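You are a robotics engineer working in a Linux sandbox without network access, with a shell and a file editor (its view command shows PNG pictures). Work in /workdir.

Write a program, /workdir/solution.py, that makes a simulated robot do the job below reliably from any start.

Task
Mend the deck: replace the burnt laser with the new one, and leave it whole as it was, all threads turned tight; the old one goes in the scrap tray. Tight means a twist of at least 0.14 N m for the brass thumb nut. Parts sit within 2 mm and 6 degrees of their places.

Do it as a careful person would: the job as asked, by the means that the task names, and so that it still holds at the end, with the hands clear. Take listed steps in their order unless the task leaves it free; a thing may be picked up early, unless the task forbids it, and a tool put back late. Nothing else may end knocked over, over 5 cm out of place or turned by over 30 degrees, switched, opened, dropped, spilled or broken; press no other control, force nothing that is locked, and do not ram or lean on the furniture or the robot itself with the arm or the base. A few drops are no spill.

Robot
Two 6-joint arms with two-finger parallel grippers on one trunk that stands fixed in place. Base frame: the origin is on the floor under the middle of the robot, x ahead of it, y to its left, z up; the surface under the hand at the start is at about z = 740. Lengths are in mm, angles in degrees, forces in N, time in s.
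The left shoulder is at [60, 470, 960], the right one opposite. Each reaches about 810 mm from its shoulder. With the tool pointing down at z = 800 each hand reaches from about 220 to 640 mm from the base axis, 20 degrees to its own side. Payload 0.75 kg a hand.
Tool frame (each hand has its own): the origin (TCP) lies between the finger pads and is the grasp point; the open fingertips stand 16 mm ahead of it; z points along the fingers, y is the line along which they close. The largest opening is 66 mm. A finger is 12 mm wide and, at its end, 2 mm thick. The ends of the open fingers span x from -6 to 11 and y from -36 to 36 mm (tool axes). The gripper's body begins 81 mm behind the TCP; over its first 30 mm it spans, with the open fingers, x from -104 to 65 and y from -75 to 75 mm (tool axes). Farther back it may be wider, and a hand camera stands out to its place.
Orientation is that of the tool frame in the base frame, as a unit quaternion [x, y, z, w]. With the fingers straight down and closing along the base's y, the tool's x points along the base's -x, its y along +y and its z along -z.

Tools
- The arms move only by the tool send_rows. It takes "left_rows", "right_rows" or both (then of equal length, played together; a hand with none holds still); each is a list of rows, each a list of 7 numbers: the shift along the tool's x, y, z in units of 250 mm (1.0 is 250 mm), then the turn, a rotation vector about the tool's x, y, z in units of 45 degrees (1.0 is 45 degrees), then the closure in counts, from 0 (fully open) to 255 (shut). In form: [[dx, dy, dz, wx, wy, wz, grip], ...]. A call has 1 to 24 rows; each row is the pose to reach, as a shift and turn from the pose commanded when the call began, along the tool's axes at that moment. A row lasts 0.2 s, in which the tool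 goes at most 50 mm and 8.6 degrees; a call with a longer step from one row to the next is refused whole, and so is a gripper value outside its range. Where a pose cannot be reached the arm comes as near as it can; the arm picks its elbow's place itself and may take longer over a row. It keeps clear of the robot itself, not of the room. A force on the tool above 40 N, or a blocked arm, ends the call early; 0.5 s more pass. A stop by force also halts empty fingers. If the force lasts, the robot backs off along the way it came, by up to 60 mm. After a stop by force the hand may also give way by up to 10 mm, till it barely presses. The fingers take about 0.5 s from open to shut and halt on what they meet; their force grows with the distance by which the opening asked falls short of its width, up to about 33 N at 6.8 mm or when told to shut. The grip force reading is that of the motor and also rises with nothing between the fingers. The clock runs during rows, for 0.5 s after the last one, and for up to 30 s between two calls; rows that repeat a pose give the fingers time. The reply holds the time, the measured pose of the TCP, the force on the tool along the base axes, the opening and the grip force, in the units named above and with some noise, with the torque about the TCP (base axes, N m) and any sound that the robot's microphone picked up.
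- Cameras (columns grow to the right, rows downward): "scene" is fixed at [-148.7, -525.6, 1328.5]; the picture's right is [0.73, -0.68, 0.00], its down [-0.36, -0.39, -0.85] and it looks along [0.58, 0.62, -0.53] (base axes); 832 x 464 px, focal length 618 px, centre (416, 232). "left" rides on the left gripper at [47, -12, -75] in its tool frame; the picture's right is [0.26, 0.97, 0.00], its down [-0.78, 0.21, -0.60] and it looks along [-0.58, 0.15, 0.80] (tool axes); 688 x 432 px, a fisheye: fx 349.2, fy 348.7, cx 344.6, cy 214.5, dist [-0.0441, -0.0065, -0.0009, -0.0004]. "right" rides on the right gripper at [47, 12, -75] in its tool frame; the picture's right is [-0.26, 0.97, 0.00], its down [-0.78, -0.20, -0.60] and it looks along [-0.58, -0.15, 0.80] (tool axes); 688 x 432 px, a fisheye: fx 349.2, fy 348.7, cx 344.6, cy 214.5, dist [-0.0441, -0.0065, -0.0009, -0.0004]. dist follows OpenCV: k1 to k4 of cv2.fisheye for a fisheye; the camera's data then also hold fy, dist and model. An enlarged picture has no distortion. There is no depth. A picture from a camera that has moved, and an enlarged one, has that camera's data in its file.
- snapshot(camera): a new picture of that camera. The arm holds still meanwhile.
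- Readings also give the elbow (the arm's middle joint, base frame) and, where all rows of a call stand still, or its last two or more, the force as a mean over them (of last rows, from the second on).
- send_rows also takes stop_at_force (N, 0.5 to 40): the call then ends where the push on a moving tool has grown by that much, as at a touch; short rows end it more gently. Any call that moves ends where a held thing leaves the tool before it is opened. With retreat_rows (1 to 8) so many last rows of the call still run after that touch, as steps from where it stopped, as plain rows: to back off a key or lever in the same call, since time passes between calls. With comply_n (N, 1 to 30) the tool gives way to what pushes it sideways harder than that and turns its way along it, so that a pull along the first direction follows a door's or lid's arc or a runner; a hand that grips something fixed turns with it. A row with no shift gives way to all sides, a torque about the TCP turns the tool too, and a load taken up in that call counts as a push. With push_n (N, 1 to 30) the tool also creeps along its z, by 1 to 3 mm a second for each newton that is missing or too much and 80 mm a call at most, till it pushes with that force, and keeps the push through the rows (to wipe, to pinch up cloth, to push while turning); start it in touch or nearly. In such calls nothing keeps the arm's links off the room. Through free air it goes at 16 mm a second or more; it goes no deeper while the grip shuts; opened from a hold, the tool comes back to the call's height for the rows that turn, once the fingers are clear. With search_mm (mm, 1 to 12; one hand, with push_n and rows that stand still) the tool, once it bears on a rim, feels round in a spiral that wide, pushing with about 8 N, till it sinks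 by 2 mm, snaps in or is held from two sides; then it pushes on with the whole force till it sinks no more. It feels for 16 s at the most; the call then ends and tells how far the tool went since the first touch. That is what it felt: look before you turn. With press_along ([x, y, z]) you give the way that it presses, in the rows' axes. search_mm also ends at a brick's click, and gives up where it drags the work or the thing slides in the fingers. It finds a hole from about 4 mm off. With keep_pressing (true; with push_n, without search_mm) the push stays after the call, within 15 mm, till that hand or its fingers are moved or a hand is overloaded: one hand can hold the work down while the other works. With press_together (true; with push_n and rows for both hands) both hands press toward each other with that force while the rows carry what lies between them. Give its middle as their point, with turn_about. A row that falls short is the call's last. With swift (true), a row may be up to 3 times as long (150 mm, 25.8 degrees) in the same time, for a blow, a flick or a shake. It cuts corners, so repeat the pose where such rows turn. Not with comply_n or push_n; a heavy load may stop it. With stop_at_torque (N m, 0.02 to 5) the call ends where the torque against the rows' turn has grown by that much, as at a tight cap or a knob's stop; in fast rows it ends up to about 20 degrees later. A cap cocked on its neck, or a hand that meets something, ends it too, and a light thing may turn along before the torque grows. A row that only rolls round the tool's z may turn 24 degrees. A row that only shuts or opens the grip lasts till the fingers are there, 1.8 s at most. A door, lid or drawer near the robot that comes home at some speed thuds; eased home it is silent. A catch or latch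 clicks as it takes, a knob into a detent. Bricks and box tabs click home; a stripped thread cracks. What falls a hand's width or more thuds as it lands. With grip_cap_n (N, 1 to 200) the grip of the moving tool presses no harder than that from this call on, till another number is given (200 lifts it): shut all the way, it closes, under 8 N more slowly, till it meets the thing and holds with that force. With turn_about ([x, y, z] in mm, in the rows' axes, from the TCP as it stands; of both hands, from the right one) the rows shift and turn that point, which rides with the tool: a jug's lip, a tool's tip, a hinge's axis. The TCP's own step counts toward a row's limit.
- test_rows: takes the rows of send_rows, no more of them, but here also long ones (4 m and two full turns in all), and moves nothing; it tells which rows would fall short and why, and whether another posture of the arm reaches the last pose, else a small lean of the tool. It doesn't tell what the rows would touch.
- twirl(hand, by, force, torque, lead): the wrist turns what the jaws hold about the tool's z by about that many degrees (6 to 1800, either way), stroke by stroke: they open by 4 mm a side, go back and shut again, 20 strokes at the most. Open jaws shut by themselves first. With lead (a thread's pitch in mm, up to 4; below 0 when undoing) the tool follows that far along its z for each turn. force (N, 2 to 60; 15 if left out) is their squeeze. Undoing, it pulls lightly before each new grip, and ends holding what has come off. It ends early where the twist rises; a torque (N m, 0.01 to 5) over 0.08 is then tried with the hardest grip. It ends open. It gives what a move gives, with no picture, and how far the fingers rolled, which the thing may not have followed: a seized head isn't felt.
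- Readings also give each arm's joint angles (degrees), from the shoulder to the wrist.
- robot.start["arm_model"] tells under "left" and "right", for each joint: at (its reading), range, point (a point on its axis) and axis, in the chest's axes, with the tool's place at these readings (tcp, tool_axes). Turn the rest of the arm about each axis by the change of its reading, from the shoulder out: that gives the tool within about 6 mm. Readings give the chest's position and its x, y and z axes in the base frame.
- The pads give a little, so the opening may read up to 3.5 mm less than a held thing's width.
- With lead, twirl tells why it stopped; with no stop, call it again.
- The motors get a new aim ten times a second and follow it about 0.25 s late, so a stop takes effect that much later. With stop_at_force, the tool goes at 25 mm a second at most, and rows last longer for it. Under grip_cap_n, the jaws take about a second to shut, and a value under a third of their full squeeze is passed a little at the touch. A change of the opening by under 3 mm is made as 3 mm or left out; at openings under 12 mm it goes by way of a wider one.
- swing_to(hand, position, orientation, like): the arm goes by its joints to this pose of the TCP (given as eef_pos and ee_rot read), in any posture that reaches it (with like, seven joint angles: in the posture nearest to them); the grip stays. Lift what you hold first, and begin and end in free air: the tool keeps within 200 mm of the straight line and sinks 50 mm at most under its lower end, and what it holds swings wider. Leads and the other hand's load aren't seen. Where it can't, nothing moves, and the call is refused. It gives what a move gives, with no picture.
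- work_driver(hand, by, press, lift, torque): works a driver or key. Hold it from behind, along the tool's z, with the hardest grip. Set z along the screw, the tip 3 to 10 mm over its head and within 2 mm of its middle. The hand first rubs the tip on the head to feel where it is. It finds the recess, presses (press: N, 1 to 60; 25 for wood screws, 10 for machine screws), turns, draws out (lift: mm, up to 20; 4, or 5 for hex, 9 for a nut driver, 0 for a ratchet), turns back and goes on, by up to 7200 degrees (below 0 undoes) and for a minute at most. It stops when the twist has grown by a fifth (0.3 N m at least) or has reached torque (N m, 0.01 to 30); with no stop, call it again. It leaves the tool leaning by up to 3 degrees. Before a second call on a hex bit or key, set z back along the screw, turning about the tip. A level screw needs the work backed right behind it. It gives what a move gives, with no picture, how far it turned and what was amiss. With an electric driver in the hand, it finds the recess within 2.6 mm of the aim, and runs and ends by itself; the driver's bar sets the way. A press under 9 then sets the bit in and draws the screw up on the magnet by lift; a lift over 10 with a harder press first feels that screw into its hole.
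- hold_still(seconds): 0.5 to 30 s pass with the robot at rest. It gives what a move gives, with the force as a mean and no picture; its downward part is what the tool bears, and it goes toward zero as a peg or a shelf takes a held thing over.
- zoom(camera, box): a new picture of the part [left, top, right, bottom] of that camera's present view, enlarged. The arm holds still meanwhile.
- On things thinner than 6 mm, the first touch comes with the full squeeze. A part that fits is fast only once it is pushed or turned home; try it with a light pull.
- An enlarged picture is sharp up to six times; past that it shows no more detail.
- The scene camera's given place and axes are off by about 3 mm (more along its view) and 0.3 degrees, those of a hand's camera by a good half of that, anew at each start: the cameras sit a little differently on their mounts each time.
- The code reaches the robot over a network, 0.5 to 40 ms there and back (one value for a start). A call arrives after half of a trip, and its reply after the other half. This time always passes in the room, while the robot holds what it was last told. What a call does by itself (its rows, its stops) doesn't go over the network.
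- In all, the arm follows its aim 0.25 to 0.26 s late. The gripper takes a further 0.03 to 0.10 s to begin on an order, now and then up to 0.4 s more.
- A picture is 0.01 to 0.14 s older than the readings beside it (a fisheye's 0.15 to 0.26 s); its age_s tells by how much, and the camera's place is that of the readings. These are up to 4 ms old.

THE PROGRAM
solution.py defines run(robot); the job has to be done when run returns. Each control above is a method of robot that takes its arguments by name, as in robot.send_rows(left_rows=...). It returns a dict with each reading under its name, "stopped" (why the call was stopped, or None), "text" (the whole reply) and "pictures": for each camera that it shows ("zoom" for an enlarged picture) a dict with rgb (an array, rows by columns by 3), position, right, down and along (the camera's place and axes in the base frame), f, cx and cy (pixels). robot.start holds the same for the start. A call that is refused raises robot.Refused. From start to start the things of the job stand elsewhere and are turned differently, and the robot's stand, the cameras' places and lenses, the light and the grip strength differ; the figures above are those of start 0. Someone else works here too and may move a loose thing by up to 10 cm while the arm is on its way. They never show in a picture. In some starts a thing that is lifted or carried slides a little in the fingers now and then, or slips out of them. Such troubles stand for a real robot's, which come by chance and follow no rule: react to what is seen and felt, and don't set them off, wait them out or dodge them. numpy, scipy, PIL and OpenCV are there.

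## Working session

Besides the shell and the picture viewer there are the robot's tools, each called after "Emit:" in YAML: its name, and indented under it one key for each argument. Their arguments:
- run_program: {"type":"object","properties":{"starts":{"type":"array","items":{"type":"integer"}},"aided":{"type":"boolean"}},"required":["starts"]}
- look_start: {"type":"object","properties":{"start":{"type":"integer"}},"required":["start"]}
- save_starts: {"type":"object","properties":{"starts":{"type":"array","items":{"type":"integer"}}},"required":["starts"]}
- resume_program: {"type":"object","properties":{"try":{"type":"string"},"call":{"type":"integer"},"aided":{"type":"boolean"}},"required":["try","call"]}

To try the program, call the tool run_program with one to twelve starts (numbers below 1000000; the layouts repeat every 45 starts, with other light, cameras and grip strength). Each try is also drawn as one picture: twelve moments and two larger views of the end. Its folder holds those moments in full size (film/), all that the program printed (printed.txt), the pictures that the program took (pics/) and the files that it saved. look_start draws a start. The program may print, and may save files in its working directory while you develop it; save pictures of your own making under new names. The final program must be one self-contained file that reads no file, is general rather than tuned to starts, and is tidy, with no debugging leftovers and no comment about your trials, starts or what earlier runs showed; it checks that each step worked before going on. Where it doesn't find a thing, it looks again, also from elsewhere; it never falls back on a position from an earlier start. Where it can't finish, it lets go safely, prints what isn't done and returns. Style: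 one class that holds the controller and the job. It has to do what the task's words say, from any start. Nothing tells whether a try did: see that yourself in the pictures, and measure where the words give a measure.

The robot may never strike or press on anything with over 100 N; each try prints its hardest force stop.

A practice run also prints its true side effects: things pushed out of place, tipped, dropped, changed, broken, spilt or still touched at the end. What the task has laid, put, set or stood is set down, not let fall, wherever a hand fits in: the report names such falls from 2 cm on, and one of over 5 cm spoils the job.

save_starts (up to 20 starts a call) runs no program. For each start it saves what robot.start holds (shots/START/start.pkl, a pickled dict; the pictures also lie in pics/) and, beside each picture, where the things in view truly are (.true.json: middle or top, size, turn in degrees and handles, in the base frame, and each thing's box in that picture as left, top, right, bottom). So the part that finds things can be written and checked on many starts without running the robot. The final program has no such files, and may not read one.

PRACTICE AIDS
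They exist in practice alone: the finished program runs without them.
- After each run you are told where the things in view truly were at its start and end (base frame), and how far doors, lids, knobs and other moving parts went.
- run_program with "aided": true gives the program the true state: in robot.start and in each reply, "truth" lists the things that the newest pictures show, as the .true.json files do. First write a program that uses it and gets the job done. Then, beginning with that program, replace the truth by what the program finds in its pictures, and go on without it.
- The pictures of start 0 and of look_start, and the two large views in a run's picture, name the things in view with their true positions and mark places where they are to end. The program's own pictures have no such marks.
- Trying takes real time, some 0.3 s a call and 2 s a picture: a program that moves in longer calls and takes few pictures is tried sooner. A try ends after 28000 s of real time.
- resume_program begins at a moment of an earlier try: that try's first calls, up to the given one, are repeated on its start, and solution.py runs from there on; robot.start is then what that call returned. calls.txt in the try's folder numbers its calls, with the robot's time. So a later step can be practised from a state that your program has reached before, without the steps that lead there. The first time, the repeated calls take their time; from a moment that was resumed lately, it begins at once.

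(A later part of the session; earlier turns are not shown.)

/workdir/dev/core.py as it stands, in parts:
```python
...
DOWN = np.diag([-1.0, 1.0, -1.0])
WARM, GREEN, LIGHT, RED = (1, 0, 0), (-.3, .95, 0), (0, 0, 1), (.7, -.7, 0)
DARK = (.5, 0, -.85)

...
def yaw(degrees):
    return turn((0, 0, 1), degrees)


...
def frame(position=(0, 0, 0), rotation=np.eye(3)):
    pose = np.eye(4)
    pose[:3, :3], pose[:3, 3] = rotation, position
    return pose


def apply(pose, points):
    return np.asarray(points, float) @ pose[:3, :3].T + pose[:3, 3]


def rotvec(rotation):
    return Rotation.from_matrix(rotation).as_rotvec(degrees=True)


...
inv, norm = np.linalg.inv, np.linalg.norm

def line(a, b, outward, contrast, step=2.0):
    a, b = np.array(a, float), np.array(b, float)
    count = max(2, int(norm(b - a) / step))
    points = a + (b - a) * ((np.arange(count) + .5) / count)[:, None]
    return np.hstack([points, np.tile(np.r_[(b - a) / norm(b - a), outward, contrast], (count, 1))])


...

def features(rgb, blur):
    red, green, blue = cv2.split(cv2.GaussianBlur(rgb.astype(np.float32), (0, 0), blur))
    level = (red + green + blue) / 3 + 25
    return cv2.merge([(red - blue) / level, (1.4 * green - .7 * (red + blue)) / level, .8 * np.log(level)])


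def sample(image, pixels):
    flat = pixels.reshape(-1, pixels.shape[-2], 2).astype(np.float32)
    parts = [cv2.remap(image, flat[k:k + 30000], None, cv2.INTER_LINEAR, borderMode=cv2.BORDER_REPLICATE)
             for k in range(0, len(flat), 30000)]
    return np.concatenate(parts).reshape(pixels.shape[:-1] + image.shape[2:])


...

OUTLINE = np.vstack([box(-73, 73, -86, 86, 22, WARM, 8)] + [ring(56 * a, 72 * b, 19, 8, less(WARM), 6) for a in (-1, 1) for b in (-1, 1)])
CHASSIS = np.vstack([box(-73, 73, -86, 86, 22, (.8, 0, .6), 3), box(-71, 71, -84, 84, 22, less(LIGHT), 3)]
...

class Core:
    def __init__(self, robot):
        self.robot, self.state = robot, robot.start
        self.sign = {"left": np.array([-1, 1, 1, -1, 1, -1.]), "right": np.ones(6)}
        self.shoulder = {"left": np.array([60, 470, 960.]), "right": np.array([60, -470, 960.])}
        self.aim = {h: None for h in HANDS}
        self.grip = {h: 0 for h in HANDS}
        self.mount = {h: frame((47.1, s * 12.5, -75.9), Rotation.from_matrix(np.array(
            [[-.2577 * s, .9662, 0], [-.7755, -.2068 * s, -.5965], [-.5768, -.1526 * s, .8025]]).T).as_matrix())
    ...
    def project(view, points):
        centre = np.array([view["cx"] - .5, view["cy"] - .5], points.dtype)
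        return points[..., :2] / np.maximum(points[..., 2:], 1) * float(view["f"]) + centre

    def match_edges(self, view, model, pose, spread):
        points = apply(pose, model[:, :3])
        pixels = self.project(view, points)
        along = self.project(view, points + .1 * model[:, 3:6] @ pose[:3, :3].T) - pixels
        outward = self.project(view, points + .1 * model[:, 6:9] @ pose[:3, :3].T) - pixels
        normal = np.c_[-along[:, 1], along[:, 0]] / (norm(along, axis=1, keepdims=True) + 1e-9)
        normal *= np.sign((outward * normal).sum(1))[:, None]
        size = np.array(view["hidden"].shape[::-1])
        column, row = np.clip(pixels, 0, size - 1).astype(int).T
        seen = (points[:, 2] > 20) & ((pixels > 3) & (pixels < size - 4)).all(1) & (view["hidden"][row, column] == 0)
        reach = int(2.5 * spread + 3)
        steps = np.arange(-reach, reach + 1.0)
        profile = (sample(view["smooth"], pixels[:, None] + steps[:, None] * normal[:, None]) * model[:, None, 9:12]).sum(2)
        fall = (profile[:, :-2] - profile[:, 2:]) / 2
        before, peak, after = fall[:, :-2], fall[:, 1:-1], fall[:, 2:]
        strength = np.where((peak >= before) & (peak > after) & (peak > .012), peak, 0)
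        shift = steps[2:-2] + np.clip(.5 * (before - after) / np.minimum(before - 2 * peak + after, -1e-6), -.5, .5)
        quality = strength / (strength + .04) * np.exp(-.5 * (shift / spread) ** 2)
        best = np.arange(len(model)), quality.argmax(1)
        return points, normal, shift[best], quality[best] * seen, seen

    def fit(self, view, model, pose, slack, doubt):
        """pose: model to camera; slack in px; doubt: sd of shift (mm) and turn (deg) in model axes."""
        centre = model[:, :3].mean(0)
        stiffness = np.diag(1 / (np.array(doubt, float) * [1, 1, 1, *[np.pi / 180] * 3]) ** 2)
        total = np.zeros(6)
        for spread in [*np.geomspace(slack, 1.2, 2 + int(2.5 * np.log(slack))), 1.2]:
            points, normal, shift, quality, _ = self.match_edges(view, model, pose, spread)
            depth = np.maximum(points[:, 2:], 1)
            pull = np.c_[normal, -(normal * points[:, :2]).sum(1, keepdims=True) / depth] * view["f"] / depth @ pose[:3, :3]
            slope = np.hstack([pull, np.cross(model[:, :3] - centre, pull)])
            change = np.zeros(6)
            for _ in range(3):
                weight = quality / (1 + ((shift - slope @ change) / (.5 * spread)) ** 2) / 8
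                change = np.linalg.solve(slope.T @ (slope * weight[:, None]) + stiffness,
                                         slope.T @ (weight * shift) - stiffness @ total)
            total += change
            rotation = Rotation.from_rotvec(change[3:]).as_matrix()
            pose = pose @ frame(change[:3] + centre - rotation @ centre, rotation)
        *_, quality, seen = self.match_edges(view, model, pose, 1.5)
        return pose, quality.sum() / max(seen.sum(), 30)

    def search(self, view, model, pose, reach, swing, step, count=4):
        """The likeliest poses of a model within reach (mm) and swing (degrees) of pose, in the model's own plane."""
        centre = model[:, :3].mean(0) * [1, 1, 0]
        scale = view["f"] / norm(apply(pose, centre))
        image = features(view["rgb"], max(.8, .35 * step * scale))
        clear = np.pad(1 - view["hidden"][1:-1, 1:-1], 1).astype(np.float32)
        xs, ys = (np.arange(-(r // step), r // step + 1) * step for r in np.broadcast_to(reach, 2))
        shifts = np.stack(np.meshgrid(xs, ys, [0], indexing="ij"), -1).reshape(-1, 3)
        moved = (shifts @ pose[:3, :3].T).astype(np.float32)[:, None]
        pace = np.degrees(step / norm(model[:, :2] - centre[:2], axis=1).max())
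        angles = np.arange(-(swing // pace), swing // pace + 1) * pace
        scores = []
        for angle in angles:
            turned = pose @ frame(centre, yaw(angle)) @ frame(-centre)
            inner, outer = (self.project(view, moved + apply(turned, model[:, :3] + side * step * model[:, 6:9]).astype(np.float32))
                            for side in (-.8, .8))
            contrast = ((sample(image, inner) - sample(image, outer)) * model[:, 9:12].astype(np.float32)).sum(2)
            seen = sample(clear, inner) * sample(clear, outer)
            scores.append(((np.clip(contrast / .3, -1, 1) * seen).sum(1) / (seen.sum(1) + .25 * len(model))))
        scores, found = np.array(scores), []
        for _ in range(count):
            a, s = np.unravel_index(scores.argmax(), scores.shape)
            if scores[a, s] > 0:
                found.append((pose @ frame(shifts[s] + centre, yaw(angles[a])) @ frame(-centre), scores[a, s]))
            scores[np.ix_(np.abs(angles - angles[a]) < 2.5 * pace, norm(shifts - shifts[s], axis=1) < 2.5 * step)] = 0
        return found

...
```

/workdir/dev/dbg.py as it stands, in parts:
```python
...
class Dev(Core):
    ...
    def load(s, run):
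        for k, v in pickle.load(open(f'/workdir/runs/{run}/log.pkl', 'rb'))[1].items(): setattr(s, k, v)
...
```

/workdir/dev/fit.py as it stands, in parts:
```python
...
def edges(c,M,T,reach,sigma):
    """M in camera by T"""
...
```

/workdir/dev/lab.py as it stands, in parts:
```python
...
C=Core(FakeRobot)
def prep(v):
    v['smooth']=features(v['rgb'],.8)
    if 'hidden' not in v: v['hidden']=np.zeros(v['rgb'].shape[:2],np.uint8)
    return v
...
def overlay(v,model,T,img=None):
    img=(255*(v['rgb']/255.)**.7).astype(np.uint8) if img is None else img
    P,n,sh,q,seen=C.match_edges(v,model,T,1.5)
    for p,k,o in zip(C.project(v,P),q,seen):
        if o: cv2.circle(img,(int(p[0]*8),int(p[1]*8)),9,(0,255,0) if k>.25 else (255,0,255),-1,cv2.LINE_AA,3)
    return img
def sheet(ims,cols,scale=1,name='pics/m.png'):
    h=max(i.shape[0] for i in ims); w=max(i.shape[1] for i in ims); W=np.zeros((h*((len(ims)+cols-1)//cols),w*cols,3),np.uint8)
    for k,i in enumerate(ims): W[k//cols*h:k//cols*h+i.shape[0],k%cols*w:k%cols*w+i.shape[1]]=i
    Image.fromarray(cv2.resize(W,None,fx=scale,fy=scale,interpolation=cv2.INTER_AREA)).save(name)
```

View /workdir/pics/m.png

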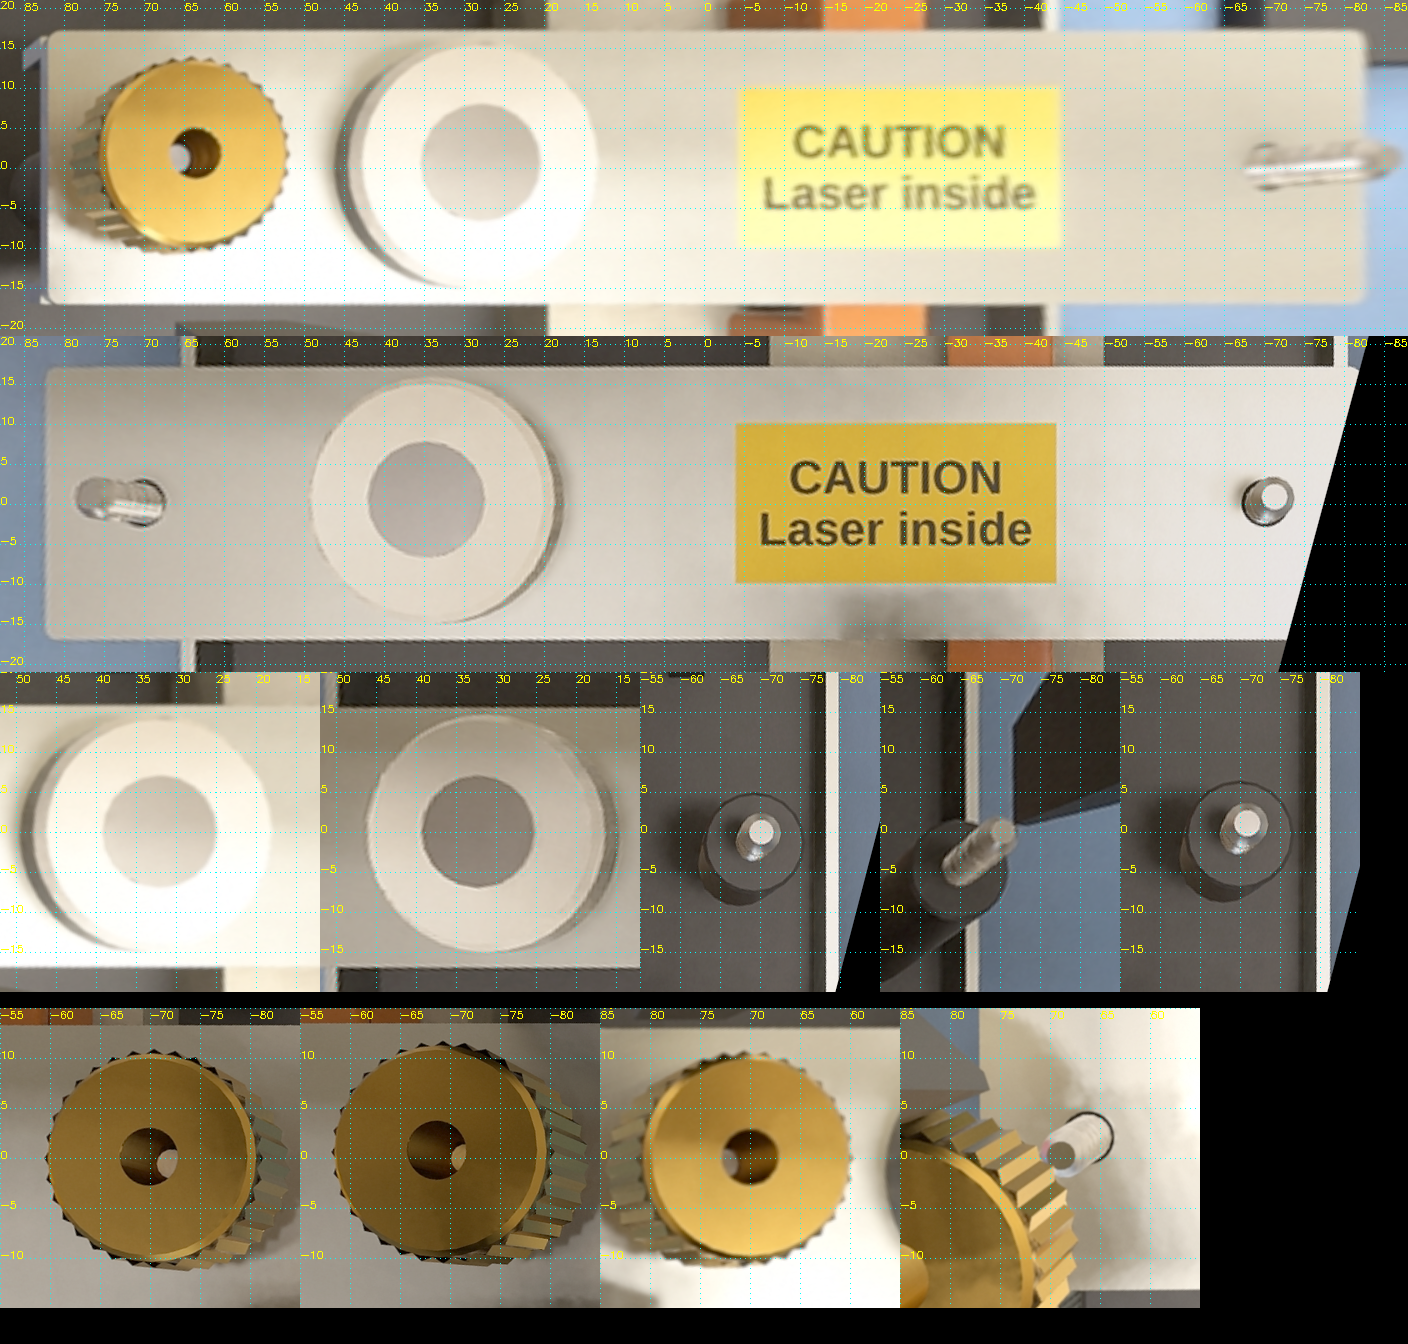

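```bash
cd /workdir/dev && python3 - <<'E'
s=open('core.py').read()
a=s.index('def line('); b=s.index('def features')
s=s[:a]+'''def line(a, b, outward, contrast, step=2.0, facing=0):
    """Edge points: place, tangent, outward normal, contrast inside to outside, and the side from which they show."""
    a, b = np.array(a, float), np.array(b, float)
    count = max(2, int(norm(b - a) / step))
    points = a + (b - a) * ((np.arange(count) + .5) / count)[:, None]
    return np.hstack([points, np.tile(np.r_[(b - a) / norm(b - a), outward, contrast, facing], (count, 1))])


def box(x0, x1, y0, y1, z, contrast, step=2.0, cut=0.0, facing=0):
    return np.vstack([line((x0, y0 + cut, z), (x0, y1 - cut, z), (-1, 0, 0), contrast, step, facing),
                      line((x1, y0 + cut, z), (x1, y1 - cut, z), (1, 0, 0), contrast, step, facing),
                      line((x0 + cut, y0, z), (x1 - cut, y0, z), (0, -1, 0), contrast, step, facing),
                      line((x0 + cut, y1, z), (x1 - cut, y1, z), (0, 1, 0), contrast, step, facing)])


def ring(x, y, z, radius, contrast, count=24, facing=0):
    angle = np.arange(count) * 2 * np.pi / count
    outward = np.c_[np.cos(angle), np.sin(angle), 0 * angle]
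    tangent = np.c_[-outward[:, 1], outward[:, 0], 0 * angle]
    return np.hstack([outward * radius + [x, y, z], tangent, outward, np.tile(np.r_[contrast, facing], (count, 1))])


def less(contrast):
    return tuple(-c for c in contrast)


def shown(model, pose):
    towards = inv(pose)[:3, 3] - model[:, :3]
    return model[model[:, 12] * (towards * model[:, 6:9]).sum(1) >= 0]


'''+s[b:]
s=s.replace("DARK = (.5, 0, -.85)","DARK, PALE, ANY = (.5, 0, -.85), (.7, 0, .7), (0, 0, 0)\nNEAR, FAR = 1, -1")
a=s.index('OUTLINE = '); b=s.index('class Core')
s=s[:a]+'''def laser_edges(stripes, step, *more):
    return np.vstack([box(11, 15.5, -17, 17, 17, stripes, step, .5), box(-15.5, -11, -17, 17, 17, stripes, step, .5),
                      box(-7, 7, -18, -4, 17, WARM, step, .5), box(-10, 10, 1, 17, 17, less(LIGHT), step, .5), *more])


def clip_edges(step):
    under = [line((x0, y, z), (x1, y, z), (0, np.sign(y), 0), WARM, step, NEAR)
             for y in (-6.8, 6.8) for x0, x1, z in ((-27, -19, .2), (-14, 14, 10.2), (19, 27, .2))]
    ends = [line((x, -5, .2), (x, 5, .2), (np.sign(x), 0, 0), WARM, step, NEAR) for x in (-28.8, 28.8)]
    return np.vstack([box(-28.8, 28.8, -6.8, 6.8, 12.8, WARM, step, 1.5, FAR), *under, *ends])


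CORNERS = [(56 * a, 72 * b) for a in (-1, 1) for b in (-1, 1)]
OUTLINE = np.vstack([box(-73, 73, -86, 86, 22, WARM, 8)] + [ring(x, y, 19, 8, less(WARM), 6) for x, y in CORNERS])
CHASSIS = np.vstack([box(-73, 73, -86, 86, 22, PALE, 3), box(-71, 71, -84, 84, 22, less(LIGHT), 3)]
                    + [ring(x, y, 21.2, 4, PALE) for x, y in CORNERS])
SLED = box(-39, 39, -50, -2, 27, LIGHT, 1.5, 2, FAR)
TOPS = np.vstack([box(-10, 10, -44, -4, 53, WARM), ring(0, 32, 58.5, 7, less(LIGHT))])
NEW = laser_edges(GREEN, 1, ring(0, 9, 17.3, 4.5, (-.9, 0, .4)))
BURNT = laser_edges(RED, 1)
CLIP = clip_edges(1)
BRIDGE = np.vstack([box(-10, 10, -44, -4, 11, WARM, 1.5), ring(0, 32, 16.5, 7, less(LIGHT)), box(-17, 17, -82, 82, 11, PALE, 3, 2, FAR)])
NUT = np.vstack([ring(0, 0, 13.4, 10.4, PALE, 72, FAR), ring(0, 0, 14, 2.85, ANY, 30), ring(0, 0, 14, 9.8, ANY, 48, NEAR), ring(0, 0, 13.4, 10.4, ANY, 48, NEAR)])


'''+s[b:]
s=s.replace('''        profile = (sample(view["smooth"], pixels[:, None] + steps[:, None] * normal[:, None]) * model[:, None, 9:12]).sum(2)
        fall = (profile[:, :-2] - profile[:, 2:]) / 2
''','''        profile = sample(view["smooth"], pixels[:, None] + steps[:, None] * normal[:, None])
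        fall, contrast = (profile[:, :-2] - profile[:, 2:]) / 2, model[:, None, 9:12]
        fall = np.where(contrast.any(2), (fall * contrast).sum(2), .7 * norm(fall, axis=2))
''')
s=s.replace('''        centre = model[:, :3].mean(0)
        stiffness''','''        centre, model = model[:, :3].mean(0), shown(model, pose)
        stiffness''')
s=s.replace('''            inner, outer = (self.project(view, moved + apply(turned, model[:, :3] + side * step * model[:, 6:9]).astype(np.float32))
                            for side in (-.8, .8))
            contrast = ((sample(image, inner) - sample(image, outer)) * model[:, 9:12].astype(np.float32)).sum(2)
            seen = sample(clear, inner) * sample(clear, outer)
            scores.append(((np.clip(contrast / .3, -1, 1) * seen).sum(1) / (seen.sum(1) + .25 * len(model))))''','''            edges = shown(model, turned)
            inner, outer = (self.project(view, moved + apply(turned, edges[:, :3] + side * step * edges[:, 6:9]).astype(np.float32))
                            for side in (-.8, .8))
            contrast = ((sample(image, inner) - sample(image, outer)) * edges[:, 9:12].astype(np.float32)).sum(2)
            seen = sample(clear, inner) * sample(clear, outer)
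            scores.append(((np.clip(contrast / .3, -1, 1) * seen).sum(1) / (seen.sum(1) + .25 * len(edges))))''')
open('core.py','w').write(s)
s=open('lab.py').read()
s=s.replace("    P,n,sh,q,seen=C.match_edges(v,model,T,1.5)","    P,n,sh,q,seen=C.match_edges(v,shown(model,T),T,1.5)")
open('lab.py','w').write(s)
E
cat > t4.py <<'E'
from lab import *
os.chdir('/workdir')
L=lambda r: pickle.load(open(f'/workdir/runs/{r}_start0/log.pkl','rb'))
V11,V12,V13,V14=[L(r)[0] for r in ('011','012','013','014')]; D=L('014')[1]['deck']
ims=[]
def test(name,v,M,W,slackmm=2.5,doubt=(5,5,5,3,3,3),coarse=None,step=1.5):
    prep(v); cam=v['tool']@v['mount']; P=inv(cam)@D@W; px=v['f']/norm(P[:3,3])
    c=[T for T,_ in C.search(v,M[::2] if coarse is None else coarse,P,9,6,step)]+[P]
    T,sc=max((C.fit(v,M,T,max(3,1.*px),doubt) for T in c),key=lambda r:r[1])
    E=inv(D@W)@cam@T; H=inv(DOWN4)@inv(v['tool'])@cam@T
    print(name,'%.2f'%sc,E[:3,3],rotvec(E[:3,:3]),'inhand',(v['mount']@T)[:3,3]); ims.append(overlay(v,M,T))
DOWN4=frame((0,0,0),DOWN)
for i in (21,23,25,27): test('burnt',V14[i],BURNT,frame((0,-26,20)))
for i in (5,7,9,11,13,14): test('clip',V14[i],CLIP,frame((0,-36,27)))
test('cliph',V14[17],CLIP,frame((-36,-125.5,85.2)));test('clipm',V14[18],CLIP,frame((-36,-126,0)))
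for i in (7,12,14,16,17): test('bridge',V13[i],BRIDGE,frame((0,0,42)),step=2.5)
test('new',V14[42],NEW,frame((-20,-230,0),yaw(-55)))
NC=ring(0,0,13.4,10.4,WARM,24)
for i in (4,6,7,8): test('nut',V11[i],NUT,frame((0,-70,53)),doubt=(5,5,5,.3,.3,.01),coarse=NC)
test('nut',V13[8],NUT,frame((0,70,53)),doubt=(5,5,5,.3,.3,.01),coarse=NC)
for i,z in ((0,82),(1,0),(2,0),(3,0),(9,82),(10,0),(11,0)):
    p=(inv(D)@V13[i]['tool'])[:3,3]; test('nut',V13[i],NUT,frame((p[0],p[1],z)),doubt=(5,5,5,.3,.3,.01),coarse=NC)
sheet(ims,6,.38)
E
python3 t4.py
```

```text
burnt 0.85 [ 0.16  0.28 -0.11] [0.64 0.1  0.1 ] inhand [14.09 -1.73 89.54]
burnt 0.85 [ 0.1   0.01 -0.08] [0.17 0.02 0.08] inhand [-1.61  1.54 79.49]
burnt 0.85 [ 0.17  0.31 -0.06] [0.66 0.12 0.13] inhand [-3.06 -0.03 48.87]
burnt 0.85 [ 0.05  0.33 -0.  ] [ 0.63 -0.01  0.21] inhand [ 2.09 -1.55 22.85]
clip 0.73 [-0.29 -0.52  1.58] [-1.5   0.84  0.17] inhand [24.17 -1.71 79.84]
clip 0.73 [-0.6   0.26  1.67] [ 1.21  0.88 -0.14] inhand [-0.01 -8.4  70.56]
clip 0.69 [-0.8  -0.22  4.14] [ 0.26 -1.39 -0.  ] inhand [-2.8  11.23 70.85]
clip 0.70 [-0.06 -0.39  0.85] [-1.96 -0.06 -0.04] inhand [-0.97 -0.49 41.31]
clip 0.68 [ 0.21 -1.17  2.07] [-1.59  0.04 -0.03] inhand [ 4.08 -0.88 15.56]
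clip 0.66 [-0.02 -1.13  2.06] [-1.42  0.12 -0.1 ] inhand [ 4.   -0.24 15.56]
cliph 0.85 [ 0.11 -0.04  3.01] [-1.06 -0.67 -0.29] inhand [ 4.4  -0.05 14.61]
clipm 0.82 [-0.12  0.45  1.96] [-0.04  0.98  0.27] inhand [ 2.63  0.22 51.09]
bridge 0.62 [0.1  0.43 0.66] [-0.05 -0.07 -0.15] inhand [-71.18   1.67  58.92]
bridge 0.77 [ 0.29  0.13 -0.02] [ 0.33 -0.5   0.05] inhand [ -2.41  -1.99 103.89]
bridge 0.76 [0.18 0.28 0.22] [ 0.05 -0.39 -0.03] inhand [-2.73 -1.62 44.22]
bridge 0.76 [-0.06  0.14  0.17] [-0.14 -0.46 -0.07] inhand [-0.94 -0.67 12.6 ]
bridge 0.71 [-0.34  0.65  0.51] [-0.12  0.02 -0.15] inhand [-0.73 -0.12 12.62]
new 0.83 [-0.99  2.93  0.92] [0.64 0.01 0.05] inhand [-3.28  0.68 53.07]
nut 0.69 [ 0.11 -0.06  0.41] [-0.01  0.   -0.  ] inhand [ 0.02  0.41 39.23]
nut 0.67 [0.47 0.2  1.92] [0.01 0.01 0.  ] inhand [-0.09 -0.07 17.59]
nut 0.68 [0.27 0.7  2.25] [ 0.01 -0.01  0.  ] inhand [ 0.96 -0.45 15.46]
nut 0.74 [0.29 0.43 1.94] [ 0. -0. -0.] inhand [ 0.72 -0.11 15.68]
nut 0.66 [ 0.26 -0.36 -0.99] [-0. -0. -0.] inhand [-0.17 -0.05 22.45]
nut 0.71 [0.69 0.63 3.03] [ 0.02 -0.    0.  ] inhand [-0.66 -0.04 22.38]
nut 0.71 [ 0.91  0.64 -1.06] [-0.01  0.02  0.  ] inhand [-1.28 -0.14 23.02]
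nut 0.71 [0.2 0.9 0. ] [-0.01  0.02  0.  ] inhand [-0.96  0.58 20.95]
nut 0.75 [-1.16 -1.9   0.45] [-0.    0.01  0.  ] inhand [ 2.36 -0.44 63.02]
nut 0.55 [-0.33  0.56  0.43] [-0.   -0.01 -0.  ] inhand [-0.64  0.18 22.94]
nut 0.68 [ 0.79 -0.57 -1.21] [ 0.    0.02 -0.  ] inhand [-1.01  0.24 23.46]
nut 0.69 [-0.2   0.33  0.34] [ 0.    0.01 -0.  ] inhand [ 0.73  0.34 63.42]
```

View /workdir/pics/m.png

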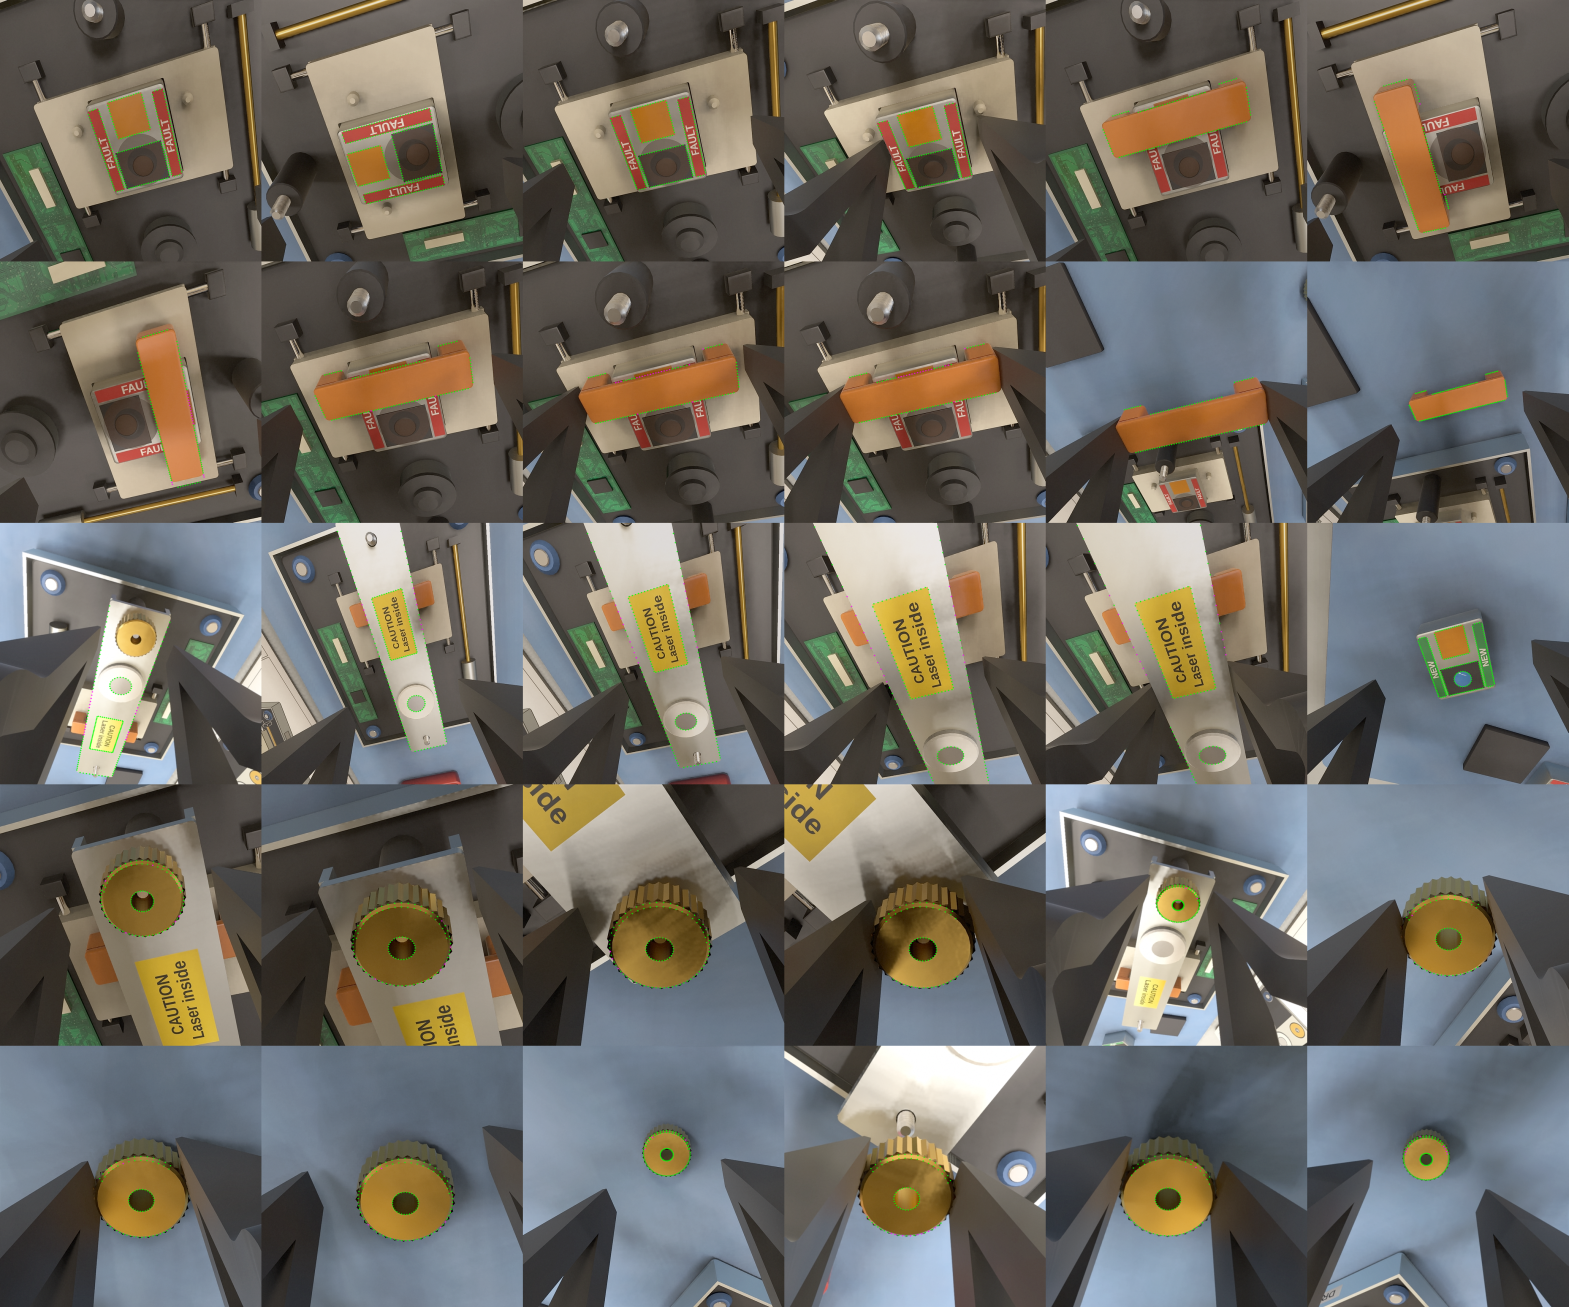

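```bash
cd /workdir/dev && cat > t5.py <<'E'
from lab import *
from scipy.optimize import least_squares
os.chdir('/workdir')
V14,S=pickle.load(open(f'/workdir/runs/014_start0/log.pkl','rb')); D=S['deck']
def model(p):
    a,b,zt,bb,zb,zu,xi,ab=p; step=1
    top=[line((-27,y,zt),(27,y,zt),(0,np.sign(y),0),WARM,1.5,FAR) for y in(-b,b)]+[line((x,-5,zt),(x,5,zt),(np.sign(x),0,0),WARM,.5,FAR) for x in(-a,a)]
    under=[line((x0,y,z),(x1,y,z),(0,np.sign(y),0),WARM,1,NEAR) for y in(-bb,bb) for x0,x1,z in((-27,-20,zb),(-14,14,zu),(20,27,zb))]
    legs=[line((x,y,1.5),(x,y,8.5),(-np.sign(x)*.9,np.sign(y)*.4,0),WARM,.5,NEAR) for x in(-xi,xi) for y in (-6.5,6.5)]
    return np.vstack(top+under)
views=[]
for i in (5,7,9,11,13,14):
    v=prep(V14[i]); views.append((v,inv(v['tool']@v['mount'])@D@frame((0,-36,27))))
p=np.array([28.8,6.8,12.8,6.8,.2,10.2,17,28.8])
for sp in (6,4,3,2):
    meas=[]
    for v,T in views:
        M=model(p); k=M[:,12]*((inv(T)[:3,3]-M[:,:3])*M[:,6:9]).sum(1)>=0
        P,n,sh,q,seen=C.match_edges(v,M,T,sp); meas.append((v,T,C.project(v,P)+n*sh[:,None],n,q*k))
    def res(x):
        M=model(x[:8]); return np.concatenate([((C.project(v,apply(T@frame((*x[8+2*j:10+2*j],0)),M[:,:3]))-uv)*n).sum(1)*q for j,(v,T,uv,n,q) in enumerate(meas)]+[x[8:]*10,(x[:8]-p)*1])
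    r=least_squares(res,np.r_[p,np.zeros(12)],loss='cauchy',f_scale=sp/3); p=r.x[:8]; print(p,r.x[8:])
v=prep(V14[17]); T,sc=C.fit(v,model(p),inv(v['mount'])@frame((4,0,17.5),DOWN.T@yaw(-90)),15,(3,3,3,1,1,1)); print((v['mount']@T)[:3,3],sc)
sheet([overlay(v,model(p),T),overlay(views[5][0],model(p),views[5][1])],2,1.1)
E
python3 t5.py
```

```text
[28.97  7.02 13.03  6.9  -0.27 10.52 17.   28.8 ] [-0.06 -0.12 -0.04 -0.14  0.06 -0.12  0.02  0.04  0.06  0.01  0.    0.02]
[28.98  7.05 13.    6.91 -0.24 10.76 17.   28.8 ] [-0.05 -0.14 -0.03 -0.12  0.04 -0.14  0.02  0.02  0.06  0.01  0.    0.03]
[28.98  7.05 13.01  6.91 -0.24 10.83 17.   28.8 ] [-0.05 -0.14 -0.03 -0.12  0.04 -0.14  0.01  0.02  0.06  0.01 -0.    0.03]
[28.98  7.05 13.    6.9  -0.26 10.9  17.   28.8 ] [-0.05 -0.15 -0.03 -0.11  0.05 -0.14  0.02  0.01  0.06  0.01  0.    0.03]
[ 3.4  -0.   16.43] 0.8363348484249035
```

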